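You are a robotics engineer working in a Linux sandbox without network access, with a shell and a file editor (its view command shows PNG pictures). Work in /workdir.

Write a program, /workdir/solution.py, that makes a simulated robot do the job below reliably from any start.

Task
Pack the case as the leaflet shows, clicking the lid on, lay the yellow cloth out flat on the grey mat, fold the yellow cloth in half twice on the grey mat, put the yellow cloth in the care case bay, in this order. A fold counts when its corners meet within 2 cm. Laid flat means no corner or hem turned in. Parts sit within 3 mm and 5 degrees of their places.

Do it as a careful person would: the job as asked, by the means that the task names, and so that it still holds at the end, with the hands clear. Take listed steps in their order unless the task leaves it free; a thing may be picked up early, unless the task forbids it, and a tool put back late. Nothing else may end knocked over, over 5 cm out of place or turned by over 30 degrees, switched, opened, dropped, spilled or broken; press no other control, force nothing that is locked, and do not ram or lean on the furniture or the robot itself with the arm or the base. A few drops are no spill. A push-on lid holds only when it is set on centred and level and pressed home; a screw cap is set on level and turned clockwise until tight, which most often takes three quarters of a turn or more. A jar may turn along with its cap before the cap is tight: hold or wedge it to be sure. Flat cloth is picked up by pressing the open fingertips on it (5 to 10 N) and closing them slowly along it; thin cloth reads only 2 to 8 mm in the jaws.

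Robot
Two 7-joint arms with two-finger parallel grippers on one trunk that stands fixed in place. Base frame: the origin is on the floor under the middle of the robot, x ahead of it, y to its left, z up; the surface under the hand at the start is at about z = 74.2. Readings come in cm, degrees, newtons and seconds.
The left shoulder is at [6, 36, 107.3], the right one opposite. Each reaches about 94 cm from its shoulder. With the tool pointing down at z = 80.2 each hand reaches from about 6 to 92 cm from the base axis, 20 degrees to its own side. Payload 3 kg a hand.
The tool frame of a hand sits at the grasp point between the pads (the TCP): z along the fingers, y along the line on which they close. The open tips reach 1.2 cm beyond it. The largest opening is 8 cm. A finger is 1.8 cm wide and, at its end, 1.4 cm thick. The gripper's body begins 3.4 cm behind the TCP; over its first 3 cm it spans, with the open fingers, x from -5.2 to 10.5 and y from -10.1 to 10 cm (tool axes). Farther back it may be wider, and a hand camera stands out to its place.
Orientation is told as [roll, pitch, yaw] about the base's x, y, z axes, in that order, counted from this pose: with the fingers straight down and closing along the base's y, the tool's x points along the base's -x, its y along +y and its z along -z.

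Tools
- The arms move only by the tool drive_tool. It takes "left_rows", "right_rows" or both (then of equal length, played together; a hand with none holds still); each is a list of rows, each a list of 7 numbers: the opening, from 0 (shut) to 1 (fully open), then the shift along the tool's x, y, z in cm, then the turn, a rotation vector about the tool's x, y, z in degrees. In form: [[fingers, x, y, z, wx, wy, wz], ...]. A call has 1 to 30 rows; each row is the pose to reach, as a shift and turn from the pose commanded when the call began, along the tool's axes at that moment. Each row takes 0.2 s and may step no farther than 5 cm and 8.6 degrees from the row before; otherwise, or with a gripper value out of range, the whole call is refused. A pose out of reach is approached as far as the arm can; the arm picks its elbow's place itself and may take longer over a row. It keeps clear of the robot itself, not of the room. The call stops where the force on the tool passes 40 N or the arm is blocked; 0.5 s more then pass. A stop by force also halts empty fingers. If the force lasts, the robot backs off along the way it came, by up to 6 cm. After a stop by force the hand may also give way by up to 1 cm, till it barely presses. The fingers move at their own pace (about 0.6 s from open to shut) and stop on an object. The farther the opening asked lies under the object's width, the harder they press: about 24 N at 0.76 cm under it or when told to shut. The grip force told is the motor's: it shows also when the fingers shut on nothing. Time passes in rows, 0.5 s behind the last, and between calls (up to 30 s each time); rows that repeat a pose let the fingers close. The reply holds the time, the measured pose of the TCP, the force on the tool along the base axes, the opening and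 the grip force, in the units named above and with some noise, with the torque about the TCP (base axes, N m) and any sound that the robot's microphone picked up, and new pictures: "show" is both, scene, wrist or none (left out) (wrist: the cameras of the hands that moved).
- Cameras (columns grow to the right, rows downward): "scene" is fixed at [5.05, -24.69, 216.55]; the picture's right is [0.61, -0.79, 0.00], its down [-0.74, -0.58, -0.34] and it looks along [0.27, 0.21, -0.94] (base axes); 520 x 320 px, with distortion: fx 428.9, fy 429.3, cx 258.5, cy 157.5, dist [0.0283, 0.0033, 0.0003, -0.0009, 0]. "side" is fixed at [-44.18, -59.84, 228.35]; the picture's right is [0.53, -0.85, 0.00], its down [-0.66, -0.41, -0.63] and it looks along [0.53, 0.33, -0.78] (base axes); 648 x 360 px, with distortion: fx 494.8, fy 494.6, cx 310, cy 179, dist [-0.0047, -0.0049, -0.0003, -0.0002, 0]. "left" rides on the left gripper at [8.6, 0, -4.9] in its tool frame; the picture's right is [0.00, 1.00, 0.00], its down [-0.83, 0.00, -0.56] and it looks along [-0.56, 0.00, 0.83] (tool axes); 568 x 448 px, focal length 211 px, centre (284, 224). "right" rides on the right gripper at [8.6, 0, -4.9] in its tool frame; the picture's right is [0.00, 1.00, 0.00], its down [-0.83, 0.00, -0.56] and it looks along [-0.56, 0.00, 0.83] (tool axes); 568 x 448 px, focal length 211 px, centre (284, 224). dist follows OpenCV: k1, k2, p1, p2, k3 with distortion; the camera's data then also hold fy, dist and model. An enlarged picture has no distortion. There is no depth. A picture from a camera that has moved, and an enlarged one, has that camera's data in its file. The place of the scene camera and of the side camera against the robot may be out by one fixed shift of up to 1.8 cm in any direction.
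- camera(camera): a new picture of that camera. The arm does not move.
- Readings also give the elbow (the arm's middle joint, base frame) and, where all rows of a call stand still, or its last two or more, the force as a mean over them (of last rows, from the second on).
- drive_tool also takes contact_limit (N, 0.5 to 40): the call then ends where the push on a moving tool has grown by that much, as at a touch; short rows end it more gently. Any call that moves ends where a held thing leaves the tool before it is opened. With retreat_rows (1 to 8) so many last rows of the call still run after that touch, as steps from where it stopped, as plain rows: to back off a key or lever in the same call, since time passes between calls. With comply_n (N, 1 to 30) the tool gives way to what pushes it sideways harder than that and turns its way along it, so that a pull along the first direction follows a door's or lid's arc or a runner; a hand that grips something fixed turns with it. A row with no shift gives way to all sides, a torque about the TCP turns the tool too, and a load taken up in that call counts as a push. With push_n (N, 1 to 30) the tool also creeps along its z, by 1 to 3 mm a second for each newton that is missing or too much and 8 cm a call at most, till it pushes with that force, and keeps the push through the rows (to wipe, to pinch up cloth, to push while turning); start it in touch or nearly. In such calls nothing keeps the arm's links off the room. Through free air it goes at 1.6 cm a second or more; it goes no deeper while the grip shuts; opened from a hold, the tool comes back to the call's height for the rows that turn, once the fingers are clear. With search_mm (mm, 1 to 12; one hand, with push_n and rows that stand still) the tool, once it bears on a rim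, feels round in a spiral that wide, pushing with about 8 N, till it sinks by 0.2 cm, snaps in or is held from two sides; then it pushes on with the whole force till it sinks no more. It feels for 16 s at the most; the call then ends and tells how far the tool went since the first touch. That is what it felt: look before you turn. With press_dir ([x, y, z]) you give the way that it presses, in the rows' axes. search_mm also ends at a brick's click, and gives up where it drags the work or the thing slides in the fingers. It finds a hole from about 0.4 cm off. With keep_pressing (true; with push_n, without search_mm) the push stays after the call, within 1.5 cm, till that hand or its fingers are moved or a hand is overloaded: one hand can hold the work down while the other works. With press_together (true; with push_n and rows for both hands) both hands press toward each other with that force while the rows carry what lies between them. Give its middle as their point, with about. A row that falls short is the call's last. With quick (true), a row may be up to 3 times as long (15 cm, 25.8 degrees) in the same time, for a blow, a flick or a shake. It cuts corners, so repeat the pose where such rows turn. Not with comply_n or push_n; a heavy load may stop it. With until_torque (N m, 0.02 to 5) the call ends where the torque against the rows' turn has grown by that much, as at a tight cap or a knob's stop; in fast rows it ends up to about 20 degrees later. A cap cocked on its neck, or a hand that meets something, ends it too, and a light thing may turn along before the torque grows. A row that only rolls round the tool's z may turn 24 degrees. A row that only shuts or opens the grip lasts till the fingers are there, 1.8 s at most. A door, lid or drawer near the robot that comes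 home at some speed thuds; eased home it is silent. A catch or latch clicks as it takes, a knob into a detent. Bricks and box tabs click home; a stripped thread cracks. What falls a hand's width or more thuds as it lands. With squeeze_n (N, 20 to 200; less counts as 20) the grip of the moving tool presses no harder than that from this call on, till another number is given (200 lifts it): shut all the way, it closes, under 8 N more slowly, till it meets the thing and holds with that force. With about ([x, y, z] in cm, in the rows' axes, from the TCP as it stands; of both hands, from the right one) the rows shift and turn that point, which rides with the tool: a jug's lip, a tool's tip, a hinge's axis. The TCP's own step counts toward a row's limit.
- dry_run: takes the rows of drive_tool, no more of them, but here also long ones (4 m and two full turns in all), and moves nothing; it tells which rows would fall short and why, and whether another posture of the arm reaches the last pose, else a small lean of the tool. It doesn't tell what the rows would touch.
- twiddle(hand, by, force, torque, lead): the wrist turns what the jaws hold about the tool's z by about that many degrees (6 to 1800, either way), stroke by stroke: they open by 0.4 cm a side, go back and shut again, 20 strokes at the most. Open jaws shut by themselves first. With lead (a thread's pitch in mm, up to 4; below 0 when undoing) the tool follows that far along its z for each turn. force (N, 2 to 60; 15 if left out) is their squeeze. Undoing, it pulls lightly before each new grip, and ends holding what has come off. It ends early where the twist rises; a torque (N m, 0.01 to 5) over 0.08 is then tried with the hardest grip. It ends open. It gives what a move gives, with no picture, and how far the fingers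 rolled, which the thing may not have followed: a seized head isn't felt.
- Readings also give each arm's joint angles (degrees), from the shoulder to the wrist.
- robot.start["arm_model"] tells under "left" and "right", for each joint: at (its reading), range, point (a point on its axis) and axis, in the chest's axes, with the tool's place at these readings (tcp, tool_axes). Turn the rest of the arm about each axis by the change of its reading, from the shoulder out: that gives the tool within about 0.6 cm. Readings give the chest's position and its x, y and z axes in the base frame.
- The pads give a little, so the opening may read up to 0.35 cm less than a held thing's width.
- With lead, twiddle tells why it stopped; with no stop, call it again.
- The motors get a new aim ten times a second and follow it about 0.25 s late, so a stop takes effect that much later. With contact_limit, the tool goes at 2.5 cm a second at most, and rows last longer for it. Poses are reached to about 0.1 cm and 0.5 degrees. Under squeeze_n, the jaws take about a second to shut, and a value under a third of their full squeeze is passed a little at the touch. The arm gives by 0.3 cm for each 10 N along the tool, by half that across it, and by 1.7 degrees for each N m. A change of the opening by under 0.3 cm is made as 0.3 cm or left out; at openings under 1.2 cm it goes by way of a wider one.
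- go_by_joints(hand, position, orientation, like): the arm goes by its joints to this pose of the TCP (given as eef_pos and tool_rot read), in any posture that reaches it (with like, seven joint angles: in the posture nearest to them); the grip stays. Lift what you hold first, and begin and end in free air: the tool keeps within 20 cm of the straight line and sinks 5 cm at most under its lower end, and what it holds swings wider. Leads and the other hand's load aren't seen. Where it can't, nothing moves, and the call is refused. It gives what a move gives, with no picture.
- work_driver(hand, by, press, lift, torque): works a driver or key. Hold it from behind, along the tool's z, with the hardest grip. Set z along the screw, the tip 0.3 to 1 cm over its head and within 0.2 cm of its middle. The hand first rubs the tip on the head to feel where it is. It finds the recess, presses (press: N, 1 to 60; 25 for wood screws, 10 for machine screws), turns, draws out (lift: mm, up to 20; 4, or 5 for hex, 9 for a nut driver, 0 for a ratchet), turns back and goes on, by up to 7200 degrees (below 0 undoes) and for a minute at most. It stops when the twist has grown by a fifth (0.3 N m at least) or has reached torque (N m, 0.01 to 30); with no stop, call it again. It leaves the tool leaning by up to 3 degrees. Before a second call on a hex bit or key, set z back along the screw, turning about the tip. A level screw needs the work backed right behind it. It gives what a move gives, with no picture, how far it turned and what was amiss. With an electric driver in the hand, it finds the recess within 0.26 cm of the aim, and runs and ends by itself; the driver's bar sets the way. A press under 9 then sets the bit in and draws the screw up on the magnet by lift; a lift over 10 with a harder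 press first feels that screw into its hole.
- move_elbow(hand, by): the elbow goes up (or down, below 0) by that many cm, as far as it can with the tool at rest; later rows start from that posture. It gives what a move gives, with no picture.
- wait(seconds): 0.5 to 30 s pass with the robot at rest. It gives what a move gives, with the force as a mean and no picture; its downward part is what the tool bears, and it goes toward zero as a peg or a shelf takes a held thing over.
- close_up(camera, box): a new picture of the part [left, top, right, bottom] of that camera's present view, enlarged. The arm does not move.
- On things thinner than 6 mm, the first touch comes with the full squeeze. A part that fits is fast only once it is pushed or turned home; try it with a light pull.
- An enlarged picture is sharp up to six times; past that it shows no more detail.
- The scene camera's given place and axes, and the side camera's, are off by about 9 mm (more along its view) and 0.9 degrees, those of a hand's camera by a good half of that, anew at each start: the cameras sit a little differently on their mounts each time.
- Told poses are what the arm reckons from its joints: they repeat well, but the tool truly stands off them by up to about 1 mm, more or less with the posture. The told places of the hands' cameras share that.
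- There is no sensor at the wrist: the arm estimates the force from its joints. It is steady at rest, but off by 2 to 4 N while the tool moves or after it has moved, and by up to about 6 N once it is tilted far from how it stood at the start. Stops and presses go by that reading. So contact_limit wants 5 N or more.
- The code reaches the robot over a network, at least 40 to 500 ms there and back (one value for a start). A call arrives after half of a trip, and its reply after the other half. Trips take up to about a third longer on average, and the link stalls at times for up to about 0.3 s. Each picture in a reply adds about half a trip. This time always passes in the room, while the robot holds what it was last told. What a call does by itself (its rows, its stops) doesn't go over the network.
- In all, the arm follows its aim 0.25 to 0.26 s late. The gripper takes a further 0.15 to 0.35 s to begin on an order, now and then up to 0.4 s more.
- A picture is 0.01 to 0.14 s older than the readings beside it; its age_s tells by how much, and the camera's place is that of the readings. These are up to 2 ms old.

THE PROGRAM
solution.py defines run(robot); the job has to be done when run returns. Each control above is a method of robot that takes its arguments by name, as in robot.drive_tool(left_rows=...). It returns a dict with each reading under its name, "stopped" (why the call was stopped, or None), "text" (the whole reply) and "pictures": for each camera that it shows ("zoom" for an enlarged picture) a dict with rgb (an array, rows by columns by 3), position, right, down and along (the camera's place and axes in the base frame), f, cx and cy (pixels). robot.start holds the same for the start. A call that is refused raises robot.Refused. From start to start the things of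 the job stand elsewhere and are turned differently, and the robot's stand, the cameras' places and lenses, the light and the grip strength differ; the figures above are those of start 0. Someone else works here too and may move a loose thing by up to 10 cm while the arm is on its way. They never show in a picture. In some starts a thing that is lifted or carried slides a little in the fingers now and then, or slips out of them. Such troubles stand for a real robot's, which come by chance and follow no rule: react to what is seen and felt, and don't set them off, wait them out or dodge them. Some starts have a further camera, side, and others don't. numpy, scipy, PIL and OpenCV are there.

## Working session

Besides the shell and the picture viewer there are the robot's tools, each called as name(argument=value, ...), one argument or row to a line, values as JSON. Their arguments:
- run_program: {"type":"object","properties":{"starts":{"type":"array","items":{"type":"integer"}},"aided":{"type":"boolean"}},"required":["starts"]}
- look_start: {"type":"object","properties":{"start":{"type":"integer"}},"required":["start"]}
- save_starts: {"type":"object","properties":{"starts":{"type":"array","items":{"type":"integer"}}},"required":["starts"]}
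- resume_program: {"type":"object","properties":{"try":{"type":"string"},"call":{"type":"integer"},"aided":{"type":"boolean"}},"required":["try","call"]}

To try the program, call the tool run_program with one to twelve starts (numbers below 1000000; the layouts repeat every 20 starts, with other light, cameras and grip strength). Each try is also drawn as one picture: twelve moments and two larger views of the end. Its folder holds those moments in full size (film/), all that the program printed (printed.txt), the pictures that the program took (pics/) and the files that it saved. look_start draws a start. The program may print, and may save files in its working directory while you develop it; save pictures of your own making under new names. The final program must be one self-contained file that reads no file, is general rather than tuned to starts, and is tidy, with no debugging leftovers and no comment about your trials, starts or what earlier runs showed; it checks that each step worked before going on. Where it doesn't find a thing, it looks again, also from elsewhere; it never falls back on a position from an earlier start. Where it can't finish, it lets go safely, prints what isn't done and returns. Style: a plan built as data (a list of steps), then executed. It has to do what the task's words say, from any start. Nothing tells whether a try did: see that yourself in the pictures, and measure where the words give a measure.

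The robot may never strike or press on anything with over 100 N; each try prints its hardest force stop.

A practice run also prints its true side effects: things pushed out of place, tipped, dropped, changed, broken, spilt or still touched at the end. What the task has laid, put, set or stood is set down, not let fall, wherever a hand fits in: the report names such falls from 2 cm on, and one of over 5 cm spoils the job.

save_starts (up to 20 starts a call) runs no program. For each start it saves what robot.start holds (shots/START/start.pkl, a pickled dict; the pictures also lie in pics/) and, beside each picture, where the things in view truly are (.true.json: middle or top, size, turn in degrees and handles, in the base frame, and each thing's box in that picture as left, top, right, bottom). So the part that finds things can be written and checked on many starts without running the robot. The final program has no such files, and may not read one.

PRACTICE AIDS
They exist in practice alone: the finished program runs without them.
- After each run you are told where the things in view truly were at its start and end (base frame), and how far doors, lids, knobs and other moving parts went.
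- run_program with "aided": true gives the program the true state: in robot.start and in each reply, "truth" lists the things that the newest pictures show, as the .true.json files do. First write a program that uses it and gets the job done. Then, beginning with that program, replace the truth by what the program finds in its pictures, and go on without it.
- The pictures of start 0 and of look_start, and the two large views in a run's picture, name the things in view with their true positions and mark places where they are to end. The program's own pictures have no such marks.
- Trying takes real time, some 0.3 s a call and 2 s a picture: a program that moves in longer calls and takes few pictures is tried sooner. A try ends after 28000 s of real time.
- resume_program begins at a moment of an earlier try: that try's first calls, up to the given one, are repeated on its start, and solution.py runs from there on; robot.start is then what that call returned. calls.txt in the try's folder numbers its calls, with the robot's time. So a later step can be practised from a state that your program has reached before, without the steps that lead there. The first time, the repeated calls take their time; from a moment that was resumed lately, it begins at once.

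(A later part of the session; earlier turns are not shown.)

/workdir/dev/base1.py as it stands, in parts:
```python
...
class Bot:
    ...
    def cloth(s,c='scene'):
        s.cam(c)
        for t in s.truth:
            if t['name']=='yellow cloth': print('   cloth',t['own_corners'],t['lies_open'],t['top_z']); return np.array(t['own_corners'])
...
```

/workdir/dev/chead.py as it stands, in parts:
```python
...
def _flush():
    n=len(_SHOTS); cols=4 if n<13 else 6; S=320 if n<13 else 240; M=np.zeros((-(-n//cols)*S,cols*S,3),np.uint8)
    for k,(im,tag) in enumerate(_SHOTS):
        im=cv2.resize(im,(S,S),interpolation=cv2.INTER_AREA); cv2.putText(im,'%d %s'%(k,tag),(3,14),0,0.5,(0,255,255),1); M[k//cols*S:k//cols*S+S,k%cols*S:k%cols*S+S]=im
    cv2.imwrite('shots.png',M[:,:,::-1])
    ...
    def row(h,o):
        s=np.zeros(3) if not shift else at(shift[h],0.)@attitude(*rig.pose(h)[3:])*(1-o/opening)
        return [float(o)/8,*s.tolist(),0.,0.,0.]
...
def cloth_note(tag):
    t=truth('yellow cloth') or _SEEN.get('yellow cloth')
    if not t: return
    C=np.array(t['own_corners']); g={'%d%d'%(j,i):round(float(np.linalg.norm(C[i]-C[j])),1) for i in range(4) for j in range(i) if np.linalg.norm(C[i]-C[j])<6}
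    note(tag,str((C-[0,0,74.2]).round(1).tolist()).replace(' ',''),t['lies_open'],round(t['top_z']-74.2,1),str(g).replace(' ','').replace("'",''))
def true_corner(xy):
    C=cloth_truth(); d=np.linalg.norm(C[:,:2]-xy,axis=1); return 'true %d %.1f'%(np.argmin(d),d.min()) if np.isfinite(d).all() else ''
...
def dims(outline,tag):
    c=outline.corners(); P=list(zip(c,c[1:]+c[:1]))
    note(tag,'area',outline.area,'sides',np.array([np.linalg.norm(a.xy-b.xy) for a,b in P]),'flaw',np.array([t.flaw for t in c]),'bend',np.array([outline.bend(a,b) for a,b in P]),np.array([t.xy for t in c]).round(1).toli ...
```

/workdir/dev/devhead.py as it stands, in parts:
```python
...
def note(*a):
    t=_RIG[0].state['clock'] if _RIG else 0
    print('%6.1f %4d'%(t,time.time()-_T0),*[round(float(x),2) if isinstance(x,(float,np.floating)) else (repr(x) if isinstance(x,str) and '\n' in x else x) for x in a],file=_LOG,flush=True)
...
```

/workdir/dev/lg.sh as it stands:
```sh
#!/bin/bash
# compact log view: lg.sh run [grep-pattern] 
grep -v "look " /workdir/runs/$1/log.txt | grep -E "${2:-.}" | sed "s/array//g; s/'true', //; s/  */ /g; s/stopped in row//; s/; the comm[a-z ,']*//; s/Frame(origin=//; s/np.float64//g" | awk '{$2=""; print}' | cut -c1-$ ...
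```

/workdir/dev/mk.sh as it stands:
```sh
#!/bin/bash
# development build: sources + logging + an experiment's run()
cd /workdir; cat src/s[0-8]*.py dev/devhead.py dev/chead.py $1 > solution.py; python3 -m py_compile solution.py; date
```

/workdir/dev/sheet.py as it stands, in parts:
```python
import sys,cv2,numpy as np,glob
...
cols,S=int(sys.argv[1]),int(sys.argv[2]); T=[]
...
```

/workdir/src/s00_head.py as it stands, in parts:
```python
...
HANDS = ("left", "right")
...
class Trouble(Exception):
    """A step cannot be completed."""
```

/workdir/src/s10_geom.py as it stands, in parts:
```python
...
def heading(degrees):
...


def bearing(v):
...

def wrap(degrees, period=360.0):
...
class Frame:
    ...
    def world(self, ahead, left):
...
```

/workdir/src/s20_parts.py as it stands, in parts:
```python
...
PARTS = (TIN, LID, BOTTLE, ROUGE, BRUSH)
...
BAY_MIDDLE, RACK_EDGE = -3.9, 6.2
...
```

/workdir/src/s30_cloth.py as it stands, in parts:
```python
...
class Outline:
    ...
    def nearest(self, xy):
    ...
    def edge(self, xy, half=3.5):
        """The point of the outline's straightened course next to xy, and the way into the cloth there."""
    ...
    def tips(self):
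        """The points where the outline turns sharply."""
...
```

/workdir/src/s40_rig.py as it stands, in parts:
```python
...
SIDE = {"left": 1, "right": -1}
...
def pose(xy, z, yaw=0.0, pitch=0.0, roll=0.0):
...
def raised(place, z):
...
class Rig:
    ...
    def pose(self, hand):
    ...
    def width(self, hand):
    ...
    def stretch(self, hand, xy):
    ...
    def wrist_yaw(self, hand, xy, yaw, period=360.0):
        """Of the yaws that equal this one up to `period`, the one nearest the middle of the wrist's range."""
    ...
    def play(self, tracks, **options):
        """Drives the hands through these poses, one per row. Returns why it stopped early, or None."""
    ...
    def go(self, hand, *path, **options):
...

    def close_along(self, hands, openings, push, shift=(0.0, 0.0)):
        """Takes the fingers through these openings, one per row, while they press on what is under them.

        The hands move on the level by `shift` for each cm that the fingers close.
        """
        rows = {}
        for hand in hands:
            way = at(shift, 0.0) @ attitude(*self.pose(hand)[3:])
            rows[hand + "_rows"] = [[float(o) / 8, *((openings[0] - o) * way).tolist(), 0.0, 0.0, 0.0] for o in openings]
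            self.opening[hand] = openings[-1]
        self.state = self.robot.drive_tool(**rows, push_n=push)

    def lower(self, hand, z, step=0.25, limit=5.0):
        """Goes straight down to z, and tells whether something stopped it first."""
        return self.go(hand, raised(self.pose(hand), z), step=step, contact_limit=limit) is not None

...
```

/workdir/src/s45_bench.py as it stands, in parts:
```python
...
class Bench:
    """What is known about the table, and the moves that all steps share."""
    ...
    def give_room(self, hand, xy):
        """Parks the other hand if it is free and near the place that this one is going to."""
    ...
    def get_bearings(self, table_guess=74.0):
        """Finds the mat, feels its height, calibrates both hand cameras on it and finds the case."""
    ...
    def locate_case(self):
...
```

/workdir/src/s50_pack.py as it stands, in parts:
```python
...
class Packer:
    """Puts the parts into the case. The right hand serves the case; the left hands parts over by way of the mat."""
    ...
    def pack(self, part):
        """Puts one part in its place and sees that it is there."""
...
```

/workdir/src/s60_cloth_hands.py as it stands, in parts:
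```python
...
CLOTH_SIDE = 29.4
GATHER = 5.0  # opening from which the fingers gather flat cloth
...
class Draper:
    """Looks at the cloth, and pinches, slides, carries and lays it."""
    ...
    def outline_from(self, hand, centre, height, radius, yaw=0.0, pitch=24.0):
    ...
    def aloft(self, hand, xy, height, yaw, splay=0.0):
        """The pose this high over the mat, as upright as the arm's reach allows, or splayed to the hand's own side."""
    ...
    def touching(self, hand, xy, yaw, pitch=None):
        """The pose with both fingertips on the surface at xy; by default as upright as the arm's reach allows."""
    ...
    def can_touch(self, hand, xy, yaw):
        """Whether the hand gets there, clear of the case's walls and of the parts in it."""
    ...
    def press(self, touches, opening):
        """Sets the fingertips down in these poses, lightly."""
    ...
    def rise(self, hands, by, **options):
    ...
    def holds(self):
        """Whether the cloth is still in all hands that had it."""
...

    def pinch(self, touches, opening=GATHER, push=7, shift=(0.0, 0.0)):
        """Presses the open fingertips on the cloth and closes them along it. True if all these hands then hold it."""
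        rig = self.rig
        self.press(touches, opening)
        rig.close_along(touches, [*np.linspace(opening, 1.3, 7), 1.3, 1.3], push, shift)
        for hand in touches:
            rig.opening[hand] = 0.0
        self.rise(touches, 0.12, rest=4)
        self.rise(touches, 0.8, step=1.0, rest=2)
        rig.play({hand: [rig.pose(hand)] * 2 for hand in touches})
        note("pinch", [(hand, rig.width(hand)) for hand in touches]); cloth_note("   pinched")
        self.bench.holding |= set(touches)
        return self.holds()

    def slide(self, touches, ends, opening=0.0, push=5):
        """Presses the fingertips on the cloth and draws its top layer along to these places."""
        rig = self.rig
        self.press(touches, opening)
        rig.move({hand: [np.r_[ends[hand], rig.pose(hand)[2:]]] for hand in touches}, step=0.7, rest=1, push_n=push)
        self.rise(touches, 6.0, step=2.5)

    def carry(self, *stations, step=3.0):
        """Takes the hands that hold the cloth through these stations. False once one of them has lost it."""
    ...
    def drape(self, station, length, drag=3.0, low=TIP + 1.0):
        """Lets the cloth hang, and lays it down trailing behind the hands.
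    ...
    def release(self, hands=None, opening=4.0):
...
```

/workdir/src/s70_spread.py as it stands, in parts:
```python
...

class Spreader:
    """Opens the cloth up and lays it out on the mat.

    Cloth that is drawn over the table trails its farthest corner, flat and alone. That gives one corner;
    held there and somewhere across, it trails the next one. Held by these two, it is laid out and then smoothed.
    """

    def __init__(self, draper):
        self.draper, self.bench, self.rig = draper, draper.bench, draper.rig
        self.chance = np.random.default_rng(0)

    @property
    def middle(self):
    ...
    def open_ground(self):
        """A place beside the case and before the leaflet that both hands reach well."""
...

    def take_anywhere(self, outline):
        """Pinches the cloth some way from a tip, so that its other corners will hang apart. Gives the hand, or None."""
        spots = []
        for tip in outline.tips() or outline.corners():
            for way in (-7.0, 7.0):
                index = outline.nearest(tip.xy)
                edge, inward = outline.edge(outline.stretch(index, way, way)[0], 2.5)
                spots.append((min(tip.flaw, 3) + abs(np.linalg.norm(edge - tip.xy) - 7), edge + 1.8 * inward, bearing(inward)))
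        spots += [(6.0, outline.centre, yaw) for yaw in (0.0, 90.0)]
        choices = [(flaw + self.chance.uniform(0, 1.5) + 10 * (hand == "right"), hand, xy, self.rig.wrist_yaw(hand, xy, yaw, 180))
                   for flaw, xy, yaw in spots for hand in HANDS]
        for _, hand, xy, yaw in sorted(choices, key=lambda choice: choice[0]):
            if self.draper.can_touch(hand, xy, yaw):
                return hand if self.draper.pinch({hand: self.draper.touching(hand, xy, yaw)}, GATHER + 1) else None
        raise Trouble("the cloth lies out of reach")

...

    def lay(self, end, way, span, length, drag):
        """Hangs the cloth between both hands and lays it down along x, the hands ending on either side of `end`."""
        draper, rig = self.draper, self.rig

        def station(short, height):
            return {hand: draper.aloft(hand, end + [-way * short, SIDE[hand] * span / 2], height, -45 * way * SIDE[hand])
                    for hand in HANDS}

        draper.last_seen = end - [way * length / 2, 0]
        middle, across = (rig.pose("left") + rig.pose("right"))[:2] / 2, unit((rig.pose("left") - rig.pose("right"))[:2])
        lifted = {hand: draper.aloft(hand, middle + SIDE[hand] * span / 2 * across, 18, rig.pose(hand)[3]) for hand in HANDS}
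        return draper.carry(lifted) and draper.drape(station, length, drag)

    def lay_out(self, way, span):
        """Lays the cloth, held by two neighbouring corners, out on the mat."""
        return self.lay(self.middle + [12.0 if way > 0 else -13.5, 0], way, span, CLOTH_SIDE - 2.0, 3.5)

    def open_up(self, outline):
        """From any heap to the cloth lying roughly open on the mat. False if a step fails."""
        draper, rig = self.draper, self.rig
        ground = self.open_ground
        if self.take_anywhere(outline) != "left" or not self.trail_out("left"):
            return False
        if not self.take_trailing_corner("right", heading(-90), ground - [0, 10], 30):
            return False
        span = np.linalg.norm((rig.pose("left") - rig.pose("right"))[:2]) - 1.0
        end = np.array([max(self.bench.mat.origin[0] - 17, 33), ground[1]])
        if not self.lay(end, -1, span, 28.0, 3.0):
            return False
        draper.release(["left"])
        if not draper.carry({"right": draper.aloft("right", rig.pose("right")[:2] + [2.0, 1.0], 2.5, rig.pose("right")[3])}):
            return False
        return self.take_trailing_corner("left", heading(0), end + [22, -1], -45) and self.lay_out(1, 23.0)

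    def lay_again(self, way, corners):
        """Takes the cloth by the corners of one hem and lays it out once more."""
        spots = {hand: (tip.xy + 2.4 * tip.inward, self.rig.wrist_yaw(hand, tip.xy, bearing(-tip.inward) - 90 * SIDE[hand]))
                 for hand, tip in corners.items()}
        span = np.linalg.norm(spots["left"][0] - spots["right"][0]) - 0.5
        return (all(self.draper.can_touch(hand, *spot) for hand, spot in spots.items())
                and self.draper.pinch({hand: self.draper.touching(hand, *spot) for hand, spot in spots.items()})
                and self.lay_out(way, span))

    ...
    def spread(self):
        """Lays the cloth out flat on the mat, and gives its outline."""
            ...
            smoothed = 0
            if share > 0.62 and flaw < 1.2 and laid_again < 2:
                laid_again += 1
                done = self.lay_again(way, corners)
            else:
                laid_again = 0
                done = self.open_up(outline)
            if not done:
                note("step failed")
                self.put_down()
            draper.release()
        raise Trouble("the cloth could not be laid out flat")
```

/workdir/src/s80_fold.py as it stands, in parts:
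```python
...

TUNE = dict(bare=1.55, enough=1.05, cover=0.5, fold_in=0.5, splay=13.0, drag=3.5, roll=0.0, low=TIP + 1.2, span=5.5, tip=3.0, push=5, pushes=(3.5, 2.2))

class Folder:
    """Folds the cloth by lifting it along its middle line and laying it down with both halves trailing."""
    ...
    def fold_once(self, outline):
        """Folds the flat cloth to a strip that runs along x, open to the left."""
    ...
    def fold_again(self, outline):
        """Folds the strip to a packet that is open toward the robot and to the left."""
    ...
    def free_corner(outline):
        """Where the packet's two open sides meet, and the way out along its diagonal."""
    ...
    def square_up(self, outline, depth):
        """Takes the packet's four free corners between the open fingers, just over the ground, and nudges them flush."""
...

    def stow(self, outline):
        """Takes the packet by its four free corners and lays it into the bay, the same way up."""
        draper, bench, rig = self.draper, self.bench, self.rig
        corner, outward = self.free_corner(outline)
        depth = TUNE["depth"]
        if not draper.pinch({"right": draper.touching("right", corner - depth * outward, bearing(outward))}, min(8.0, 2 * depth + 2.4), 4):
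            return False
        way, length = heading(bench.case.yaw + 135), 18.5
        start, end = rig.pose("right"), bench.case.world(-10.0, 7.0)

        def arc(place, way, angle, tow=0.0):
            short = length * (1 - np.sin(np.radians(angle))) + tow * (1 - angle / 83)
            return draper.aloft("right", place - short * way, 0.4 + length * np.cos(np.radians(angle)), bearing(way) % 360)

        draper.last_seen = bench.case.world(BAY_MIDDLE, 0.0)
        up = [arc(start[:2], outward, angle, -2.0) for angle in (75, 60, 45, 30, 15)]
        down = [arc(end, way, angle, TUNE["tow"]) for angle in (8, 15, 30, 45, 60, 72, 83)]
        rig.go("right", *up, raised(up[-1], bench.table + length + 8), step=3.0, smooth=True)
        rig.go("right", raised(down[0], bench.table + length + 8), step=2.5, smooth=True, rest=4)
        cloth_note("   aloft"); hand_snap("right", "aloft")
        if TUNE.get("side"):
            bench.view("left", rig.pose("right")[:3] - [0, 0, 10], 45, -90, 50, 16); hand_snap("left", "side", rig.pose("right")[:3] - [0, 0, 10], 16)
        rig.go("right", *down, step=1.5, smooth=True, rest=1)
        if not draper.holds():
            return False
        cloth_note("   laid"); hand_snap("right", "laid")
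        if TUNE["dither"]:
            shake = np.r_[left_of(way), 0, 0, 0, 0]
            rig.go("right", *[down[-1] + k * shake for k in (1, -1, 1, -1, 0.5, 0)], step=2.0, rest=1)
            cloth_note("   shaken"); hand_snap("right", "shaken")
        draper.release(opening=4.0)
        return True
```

```bash
cd /workdir && for r in 064 065; do dev/lg.sh ${r}_start0 'down|pat|STOP|squ|end' 150; done; python3 dev/sheet.py 4 280 064_start0 065_start0
```

```text
680.2  STOP 6 (right hand): the force on the tool passed its limit at 45 N (the readings are from after the None
681.4  STOP 3 (right hand): the force on the tool passed its limit at 55 N (the readings are from after the None
682.7  squared [[38.3,-27.7,0.5],[38.5,-28.2,0.5],[39.5,-28.5,0.5],[38.5,-27.0,1.7]] 0.22 4.6 {01:0.5,02:1.4,12:1.0,03:1.4,13:1.7,23:2.2}
693.0  down [[38.1,-27.6,0.5],[38.2,-27.7,0.5],[39.2,-28.7,0.5],[38.2,-27.1,1.4]] 0.22 3.3 {01:0.1,02:1.6,12:1.4,03:1.0,13:1.1,23:2.1}
694.3  patted [[37.8,-27.5,0.5],[38.3,-27.7,0.5],[39.2,-28.6,0.5],[38.0,-27.2,1.0]] 0.23 3.8 {01:0.5,02:1.8,12:1.3,03:0.6,13:0.8,23:1.9}
706.2  STOP 5 (right hand): the force on the tool passed its limit at 40 N (the readings are from after the None
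707.4  STOP 3 (right hand): the force on the tool passed its limit at 61 N (the readings are from after the None
708.7  squared [[38.6,-28.2,0.5],[39.1,-28.4,0.5],[40.0,-29.3,0.5],[38.7,-27.9,1.0]] 0.22 3.8 {01:0.5,02:1.8,12:1.3,03:0.6,13:0.8,23:2.0}
714.4  end area 192.32 sides [14.4 14.19 10.08 13.96] flaw [0.27 0.67 2.08 0.61] bend [0.66 1.49 0.18 0.28] [[37.2, -41.8], [51.6, -42.4], [48.9, -28.
714.4  end [[38.6,-28.2,0.5],[39.1,-28.4,0.5],[40.0,-29.3,0.5],[38.7,-27.9,1.0]] 0.22 3.8 {01:0.5,02:1.8,12:1.3,03:0.6,13:0.8,23:2.0}
656.6  down [[36.2,-27.2,1.1],[37.3,-27.6,1.2],[38.6,-27.7,1.4],[35.6,-27.7,2.7]] 0.21 3.4 {01:1.2,02:2.5,12:1.3,03:1.8,13:2.3,23:3.3}
657.9  patted [[36.0,-27.2,0.5],[37.2,-27.5,0.7],[38.5,-27.7,1.1],[35.3,-27.5,1.5]] 0.21 3.1 {01:1.3,02:2.6,12:1.4,03:1.3,13:2.1,23:3.2}
669.9  STOP 4 (right hand): the force on the tool passed its limit at 56 N (the readings are from after the None
671.0  STOP 2 (right hand): the force on the tool passed its limit at 45 N (the readings are from after the None
672.3  squared [[36.3,-27.6,0.5],[37.5,-27.9,0.7],[38.9,-28.0,1.1],[35.7,-27.9,1.5]] 0.22 3.1 {01:1.3,02:2.7,12:1.5,03:1.2,13:2.0,23:3.2}
678.1  end area 181.78 sides [14.23 14.39 11.7 11.8 ] flaw [0.57 0.39 1.25 1.84] bend [0.53 1.3 0.39 1.24] [[35.9, -39.5], [50.0, -41.0], [47.4, -26.9
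678.1  end [[36.3,-27.6,0.5],[37.5,-27.9,0.7],[38.9,-28.0,1.1],[35.7,-27.9,1.5]] 0.22 3.1 {01:1.3,02:2.7,12:1.5,03:1.2,13:2.0,23:3.2}
```

View /workdir/v/s.png

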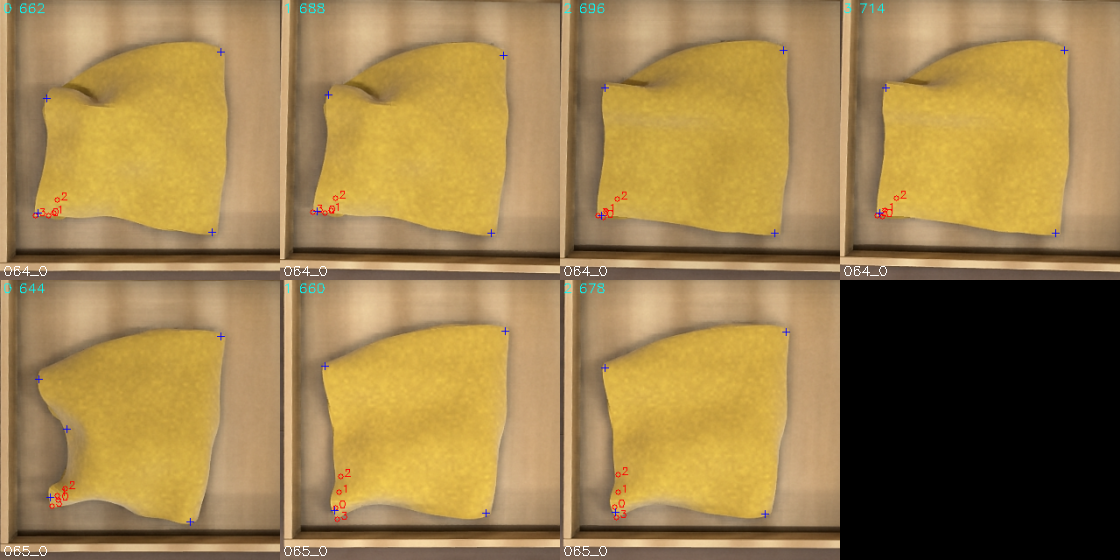

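```bash
cd /workdir && python3 - <<'EOF'
s=open('src/s40_rig.py').read()
i=s.index('    def close_along'); j=s.index('    def lower(')
s=s[:i]+'''    def close_along(self, hands, openings, **options):
        """Takes the fingers through these openings, one per row."""
        for hand in hands:
            self.opening[hand] = openings[-1]
        rows = [[float(opening) / 8] + [0.0] * 6 for opening in openings]
        self.state = self.robot.drive_tool(**{hand + "_rows": rows for hand in hands}, **options)

'''+s[j:]
open('src/s40_rig.py','w').write(s)

s=open('src/s60_cloth_hands.py').read()
i=s.index('    def pinch('); j=s.index('    def slide(')
s=s[:i]+'''    def pinch(self, touches, opening=GATHER, astride=False):
        """Presses the open fingertips on the cloth and closes them along it. True if all these hands then hold it.

        Fingers that stand `astride` the cloth close just over the ground instead, and take all its layers.
        """
        rig = self.rig
        self.press(touches, opening)
        openings = [*np.linspace(opening, 1.3, 7), 1.3, 1.3]
        if astride:
            self.rise(touches, 0.14)
            rig.close_along(touches, openings)
        else:
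            rig.close_along(touches, openings, push_n=7)
        for hand in touches:
            rig.opening[hand] = 0.0
        self.rise(touches, 0.0 if astride else 0.12, rest=4)
        self.rise(touches, 0.8, step=1.0, rest=2)
        rig.play({hand: [rig.pose(hand)] * 2 for hand in touches})
        note("pinch", [(hand, rig.width(hand)) for hand in touches]); cloth_note("   pinched")
        self.bench.holding |= set(touches)
        return self.holds()

'''+s[j:]
open('src/s60_cloth_hands.py','w').write(s)

s=open('src/s70_spread.py').read()
s=s.replace('''    Cloth that is drawn over the table trails its farthest corner, flat and alone. That gives one corner;
    held there and somewhere across, it trails the next one. Held by these two, it is laid out and then smoothed.''',
'''    Cloth that is drawn over the table trails its farthest corner, flat and alone. That gives one corner;
    held there and near the opposite one, it trails a neighbouring one. Held by two neighbours, it is laid out and smoothed.''')
i=s.index('    def take_anywhere'); j=s.index('    def lay(self')
s=s[:i]+'''    def take(self, hand, xy, outward):
        """Pinches the cloth at xy, closing along `outward`, the bearing from there to its edge."""
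        for yaw in self.rig.wrist_yaw(hand, xy, outward - 90 * SIDE[hand] + np.array([0, 180, 90, -90])):
            if self.draper.can_touch(hand, xy, yaw):
                return self.draper.pinch({hand: self.draper.touching(hand, xy, yaw)})
        return False

    def take_likeliest_corner(self, outline):
        """Pinches the tip of the heap that looks most like a corner, with the left hand if that reaches it."""
        spots = [(min(tip.flaw, 3.0), tip.xy + INSET * tip.inward, bearing(-tip.inward)) for tip in outline.tips()]
        spots.append((4.0, outline.centre, 0.0))
        choices = [(flaw + self.chance.uniform(0, self.setbacks) + 10 * (hand == "right"), hand, xy, outward)
                   for flaw, xy, outward in spots for hand in HANDS
                   if any(self.draper.can_touch(hand, xy, yaw) for yaw in self.rig.wrist_yaw(hand, xy, outward + np.arange(0, 360, 90)))]
        if not choices:
            raise Trouble("the cloth lies out of reach")
        return self.take(*min(choices, key=lambda choice: choice[0])[1:])

    def trail_out(self, hand):
        """Hangs the cloth from one hand and lays it along the open ground, toward the left."""
        draper = self.draper
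        end = self.open_ground + [0, 24 if hand == "left" else 20]
        yaw = 0.0 if hand == "left" else 60.0
        self.bench.give_room(hand, end)
        start = self.rig.pose(hand)
        draper.last_seen = start[:2]
        if not draper.carry({hand: draper.aloft(hand, start[:2], max(start[2] - self.bench.mat_top, 30), start[3])}):
            return False
        draper.last_seen = self.open_ground + [0, 10]
        return (draper.drape(lambda short, height: {hand: draper.aloft(hand, end - [0, short], height, yaw)}, 40, 5, 4.0)
                and draper.carry({hand: draper.aloft(hand, end - [0, 2.5], 3.0, yaw)}))

    @staticmethod
    def trailing_corner(outline, way):
        """The point that reaches farthest along the bearing `way`, and the bearing in which it points."""
        tip = outline.tip(int(np.argmax(outline.points @ heading(way))))
        note("trailing", tip.xy, tip.angle, tip.crooked, true_corner(tip.xy))
        return tip.xy, way + np.clip(wrap(bearing(-tip.inward) - way), -50, 50)

    def look_behind(self, expected, yaw):
        """The outline of the trailing end, as the free right hand sees it; None if there is no cloth."""
        try:
            return self.draper.outline_from("right", expected, 27, 17, yaw)
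        except Trouble:
            return None

    def take_across(self):
        """With the cloth in one hand: gets a corner into the left hand, and a hem near the opposite corner into the right."""
        draper, rig = self.draper, self.rig
        for _ in range(4):
            hand, = self.bench.holding
            if not self.trail_out(hand):
                return False
            outline = self.look_behind(self.open_ground - [0, 11], 30) if hand == "left" else None
            if outline:
                corner, outward = self.trailing_corner(outline, -90)
                note("   length", np.linalg.norm(corner - rig.pose("left")[:2]))
                if np.linalg.norm(corner - rig.pose("left")[:2]) > 32.0:
                    hems = [outline.edge(outline.stretch(outline.nearest(corner), way, way)[0], 2.5) for way in (-6.5, 6.5)]
                    hem, inward = max(hems, key=lambda side: side[1][1])
                    return self.take("right", hem + 1.6 * inward, bearing(-inward) / 2 + outward / 2)
            draper.release()
            corner, outward = self.trailing_corner(draper.survey(), -90)
            if not self.take("left", corner - INSET * heading(outward), outward):
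                return False
        return False

    def take_neighbour(self):
        """Lays the cloth down toward the robot, and moves the right hand's hold to the corner that then trails."""
        draper, rig = self.draper, self.rig
        span = np.linalg.norm((rig.pose("left") - rig.pose("right"))[:2]) + 0.5
        end = np.array([max(self.bench.mat.origin[0] - 16, 33), self.open_ground[1]])
        if not self.lay(end, -1, span, 25.0, 3.0, 0.0):
            return False
        draper.release(["right"])
        if not draper.carry({"left": draper.aloft("left", rig.pose("left")[:2] + [1.0, -1.0], 2.5, rig.pose("left")[3])}):
            return False
        for inset in (INSET, INSET + 1.2):
            outline = self.look_behind(end + [19, -3], 45)
            if not outline:
                return False
            corner, outward = self.trailing_corner(outline, 0)
            spot = corner - inset * heading(outward)
            note("   apart", np.linalg.norm(spot - rig.pose("left")[:2]))
            if np.linalg.norm(spot - rig.pose("left")[:2]) < 19:
                return False
            if self.take("right", spot, outward):
                return True
        return False

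'''+s[j:]
s=s.replace('''    def lay(self, end, way, span, length, drag):''','''    def lay(self, end, way, span, length, drag, toe):''')
s=s.replace("height, -45 * way * SIDE[hand])","height, -toe * way * SIDE[hand])")
s=s.replace("way, span, CLOTH_SIDE - 2.0, 3.5)","way, span, CLOTH_SIDE - 2.0, 3.5, 45.0)")
i=s.index('    def open_up'); j=s.index('    def lay_again')
s=s[:i]+'''    def open_up(self, outline):
        """From any heap to the cloth lying roughly open on the mat. False if a step fails."""
        return (self.take_likeliest_corner(outline) and self.take_across() and self.take_neighbour()
                and self.bench.holding == set(HANDS) and self.lay_out(1, 23.0))

'''+s[j:]
s=s.replace("tip.xy + 2.4 * tip.inward","tip.xy + INSET * tip.inward")
s=s.replace("class Spreader:","INSET = 2.4  # how far from its tip a corner is pinched\n\n\nclass Spreader:")
s=s.replace("        self.chance = np.random.default_rng(0)\n","        self.chance = np.random.default_rng(0)\n        self.setbacks = 0\n")
s=s.replace("""                note("step failed")
""","""                note("step failed")
                self.setbacks += 1
""")
open('src/s70_spread.py','w').write(s)

s=open('src/s80_fold.py').read()
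i=s.index('    def stow(self')
s=s[:i]+'''    def stow(self, outline):
        """Takes the packet by its four free corners and lays it into the bay, the same way up."""
        draper, bench, rig = self.draper, self.bench, self.rig
        corner, outward = self.free_corner(outline)
        depth = TUNE["depth"]
        if not draper.pinch({"right": draper.touching("right", corner - depth * outward, bearing(outward))}, 2 * depth + 2.4, True):
            return False
        way, length = heading(bench.case.yaw + 135), 18.5
        start, end = rig.pose("right"), bench.case.world(-9.0, 5.2)

        def arc(place, way, angle, tow):
            short = length * (1 - np.sin(np.radians(angle))) + tow * (1 - angle / 84)
            return draper.aloft("right", place - short * way, length * np.cos(np.radians(angle)) + 0.1, bearing(way) % 360)

        draper.last_seen = bench.mat.origin
        up = [arc(start[:2], outward, angle, -2.0) for angle in (75, 60, 45, 30, 15)]
        down = [arc(end, way, angle, 0.0) for angle in (10, 20, 32, 45, 60, 72, 84)]
        rig.go("right", *up, raised(up[-1], bench.table + length + 8), step=3.0, smooth=True)
        if not (draper.holds() and draper.carry({"right": raised(down[0], bench.table + length + 8)}, step=2.5)):
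            return False
        draper.last_seen = bench.case.world(BAY_MIDDLE, 0.0)
        cloth_note("   aloft")
        rig.go("right", *down, step=1.5, smooth=True, rest=1)
        cloth_note("   laid")
        rig.close_along(["right"], np.linspace(0.8, TUNE["letgo"], 5))
        if TUNE["nudge"]:
            rig.go("right", down[-1] - np.r_[TUNE["nudge"] * way, 0.1, 0, 0, 0], step=0.5, rest=1)
        draper.release(opening=TUNE["letgo"])
        return True
'''
s=s.replace("span=5.5, tip=3.0, push=5, pushes=(3.5, 2.2)","depth=2.5, letgo=3.0, nudge=0.0")
open('src/s80_fold.py','w').write(s)
EOF
cat > dev/full.py <<'EOF'
def run(robot):
    bench=Bench(robot); pk=Packer(bench); dr=Draper(bench); sp=Spreader(dr); f=Folder(dr); rig=bench.rig
    k=int(abs(robot.start['left_eef_pos'][0])*100)%2; TUNE['nudge']=(0.,1.2)[k]; note('variant',k)
    survey=dr.survey
    def capped(*a):
        if rig.state['clock']>T0+CAP: raise Trouble('time cap')
        return survey(*a)
    dr.survey=capped; CAP=520
    try:
        bench.get_bearings(); bench.locate_case(); pk.survey()
        for part in PARTS: pk.pack(part)
        pickle.dump({'table':bench.table,'mat':bench.mat.__dict__,'case':bench.case.__dict__,'mount':bench.rig.mount,'grey':bench.rig.grey},open('bench.pkl','wb'))
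        T0=rig.state['clock']; note('PACKED')
        o=sp.spread(); dims(o,'FLAT'); CAP=900
        if not f.fold_once(o): raise Trouble('fold 1')
        o=dr.survey(20); dims(o,'STRIP')
        if not f.fold_again(o): raise Trouble('fold 2')
        o=dr.survey(14); dims(o,'PACKET')
        f.square_up(o,2.8); o=dr.survey(14); dims(o,'SQUARED')
        if not f.stow(o): raise Trouble('stow')
        o=dr.survey(14); dims(o,'STOWED')
    except Trouble as e:
        note('TROUBLE',e); print('TROUBLE',e)
EOF
sed -i 's/n=len(_SHOTS); cols=4 if n<13 else 6; S=320 if n<13 else 240;/n=len(_SHOTS); cols=4; S=320;/' dev/chead.py
dev/mk.sh dev/full.py; sed -n '/def lay(self/,/def smooth/p' src/s70_spread.py
```

```text
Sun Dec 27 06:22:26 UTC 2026
    def lay(self, end, way, span, length, drag, toe):
        """Hangs the cloth between both hands and lays it down along x, the hands ending on either side of `end`."""
        draper, rig = self.draper, self.rig

        def station(short, height):
            return {hand: draper.aloft(hand, end + [-way * short, SIDE[hand] * span / 2], height, -toe * way * SIDE[hand])
                    for hand in HANDS}

        draper.last_seen = end - [way * length / 2, 0]
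        middle, across = (rig.pose("left") + rig.pose("right"))[:2] / 2, unit((rig.pose("left") - rig.pose("right"))[:2])
        lifted = {hand: draper.aloft(hand, middle + SIDE[hand] * span / 2 * across, 18, rig.pose(hand)[3]) for hand in HANDS}
        return draper.carry(lifted) and draper.drape(station, length, drag)

    def lay_out(self, way, span):
        """Lays the cloth, held by two neighbouring corners, out on the mat."""
        return self.lay(self.middle + [12.0 if way > 0 else -13.5, 0], way, span, CLOTH_SIDE - 2.0, 3.5, 45.0)

    def open_up(self, outline):
        """From any heap to the cloth lying roughly open on the mat. False if a step fails."""
        return (self.take_likeliest_corner(outline) and self.take_across() and self.take_neighbour()
                and self.bench.holding == set(HANDS) and self.lay_out(1, 23.0))

    def lay_again(self, way, corners):
        """Takes the cloth by the corners of one hem and lays it out once more."""
        spots = {hand: (tip.xy + INSET * tip.inward, self.rig.wrist_yaw(hand, tip.xy, bearing(-tip.inward) - 90 * SIDE[hand]))
                 for hand, tip in corners.items()}
        span = np.linalg.norm(spots["left"][0] - spots["right"][0]) - 0.5
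        return (all(self.draper.can_touch(hand, *spot) for hand, spot in spots.items())
                and self.draper.pinch({hand: self.draper.touching(hand, *spot) for hand, spot in spots.items()})
                and self.lay_out(way, span))

    def smooth(self, way, corners, beyond):
```

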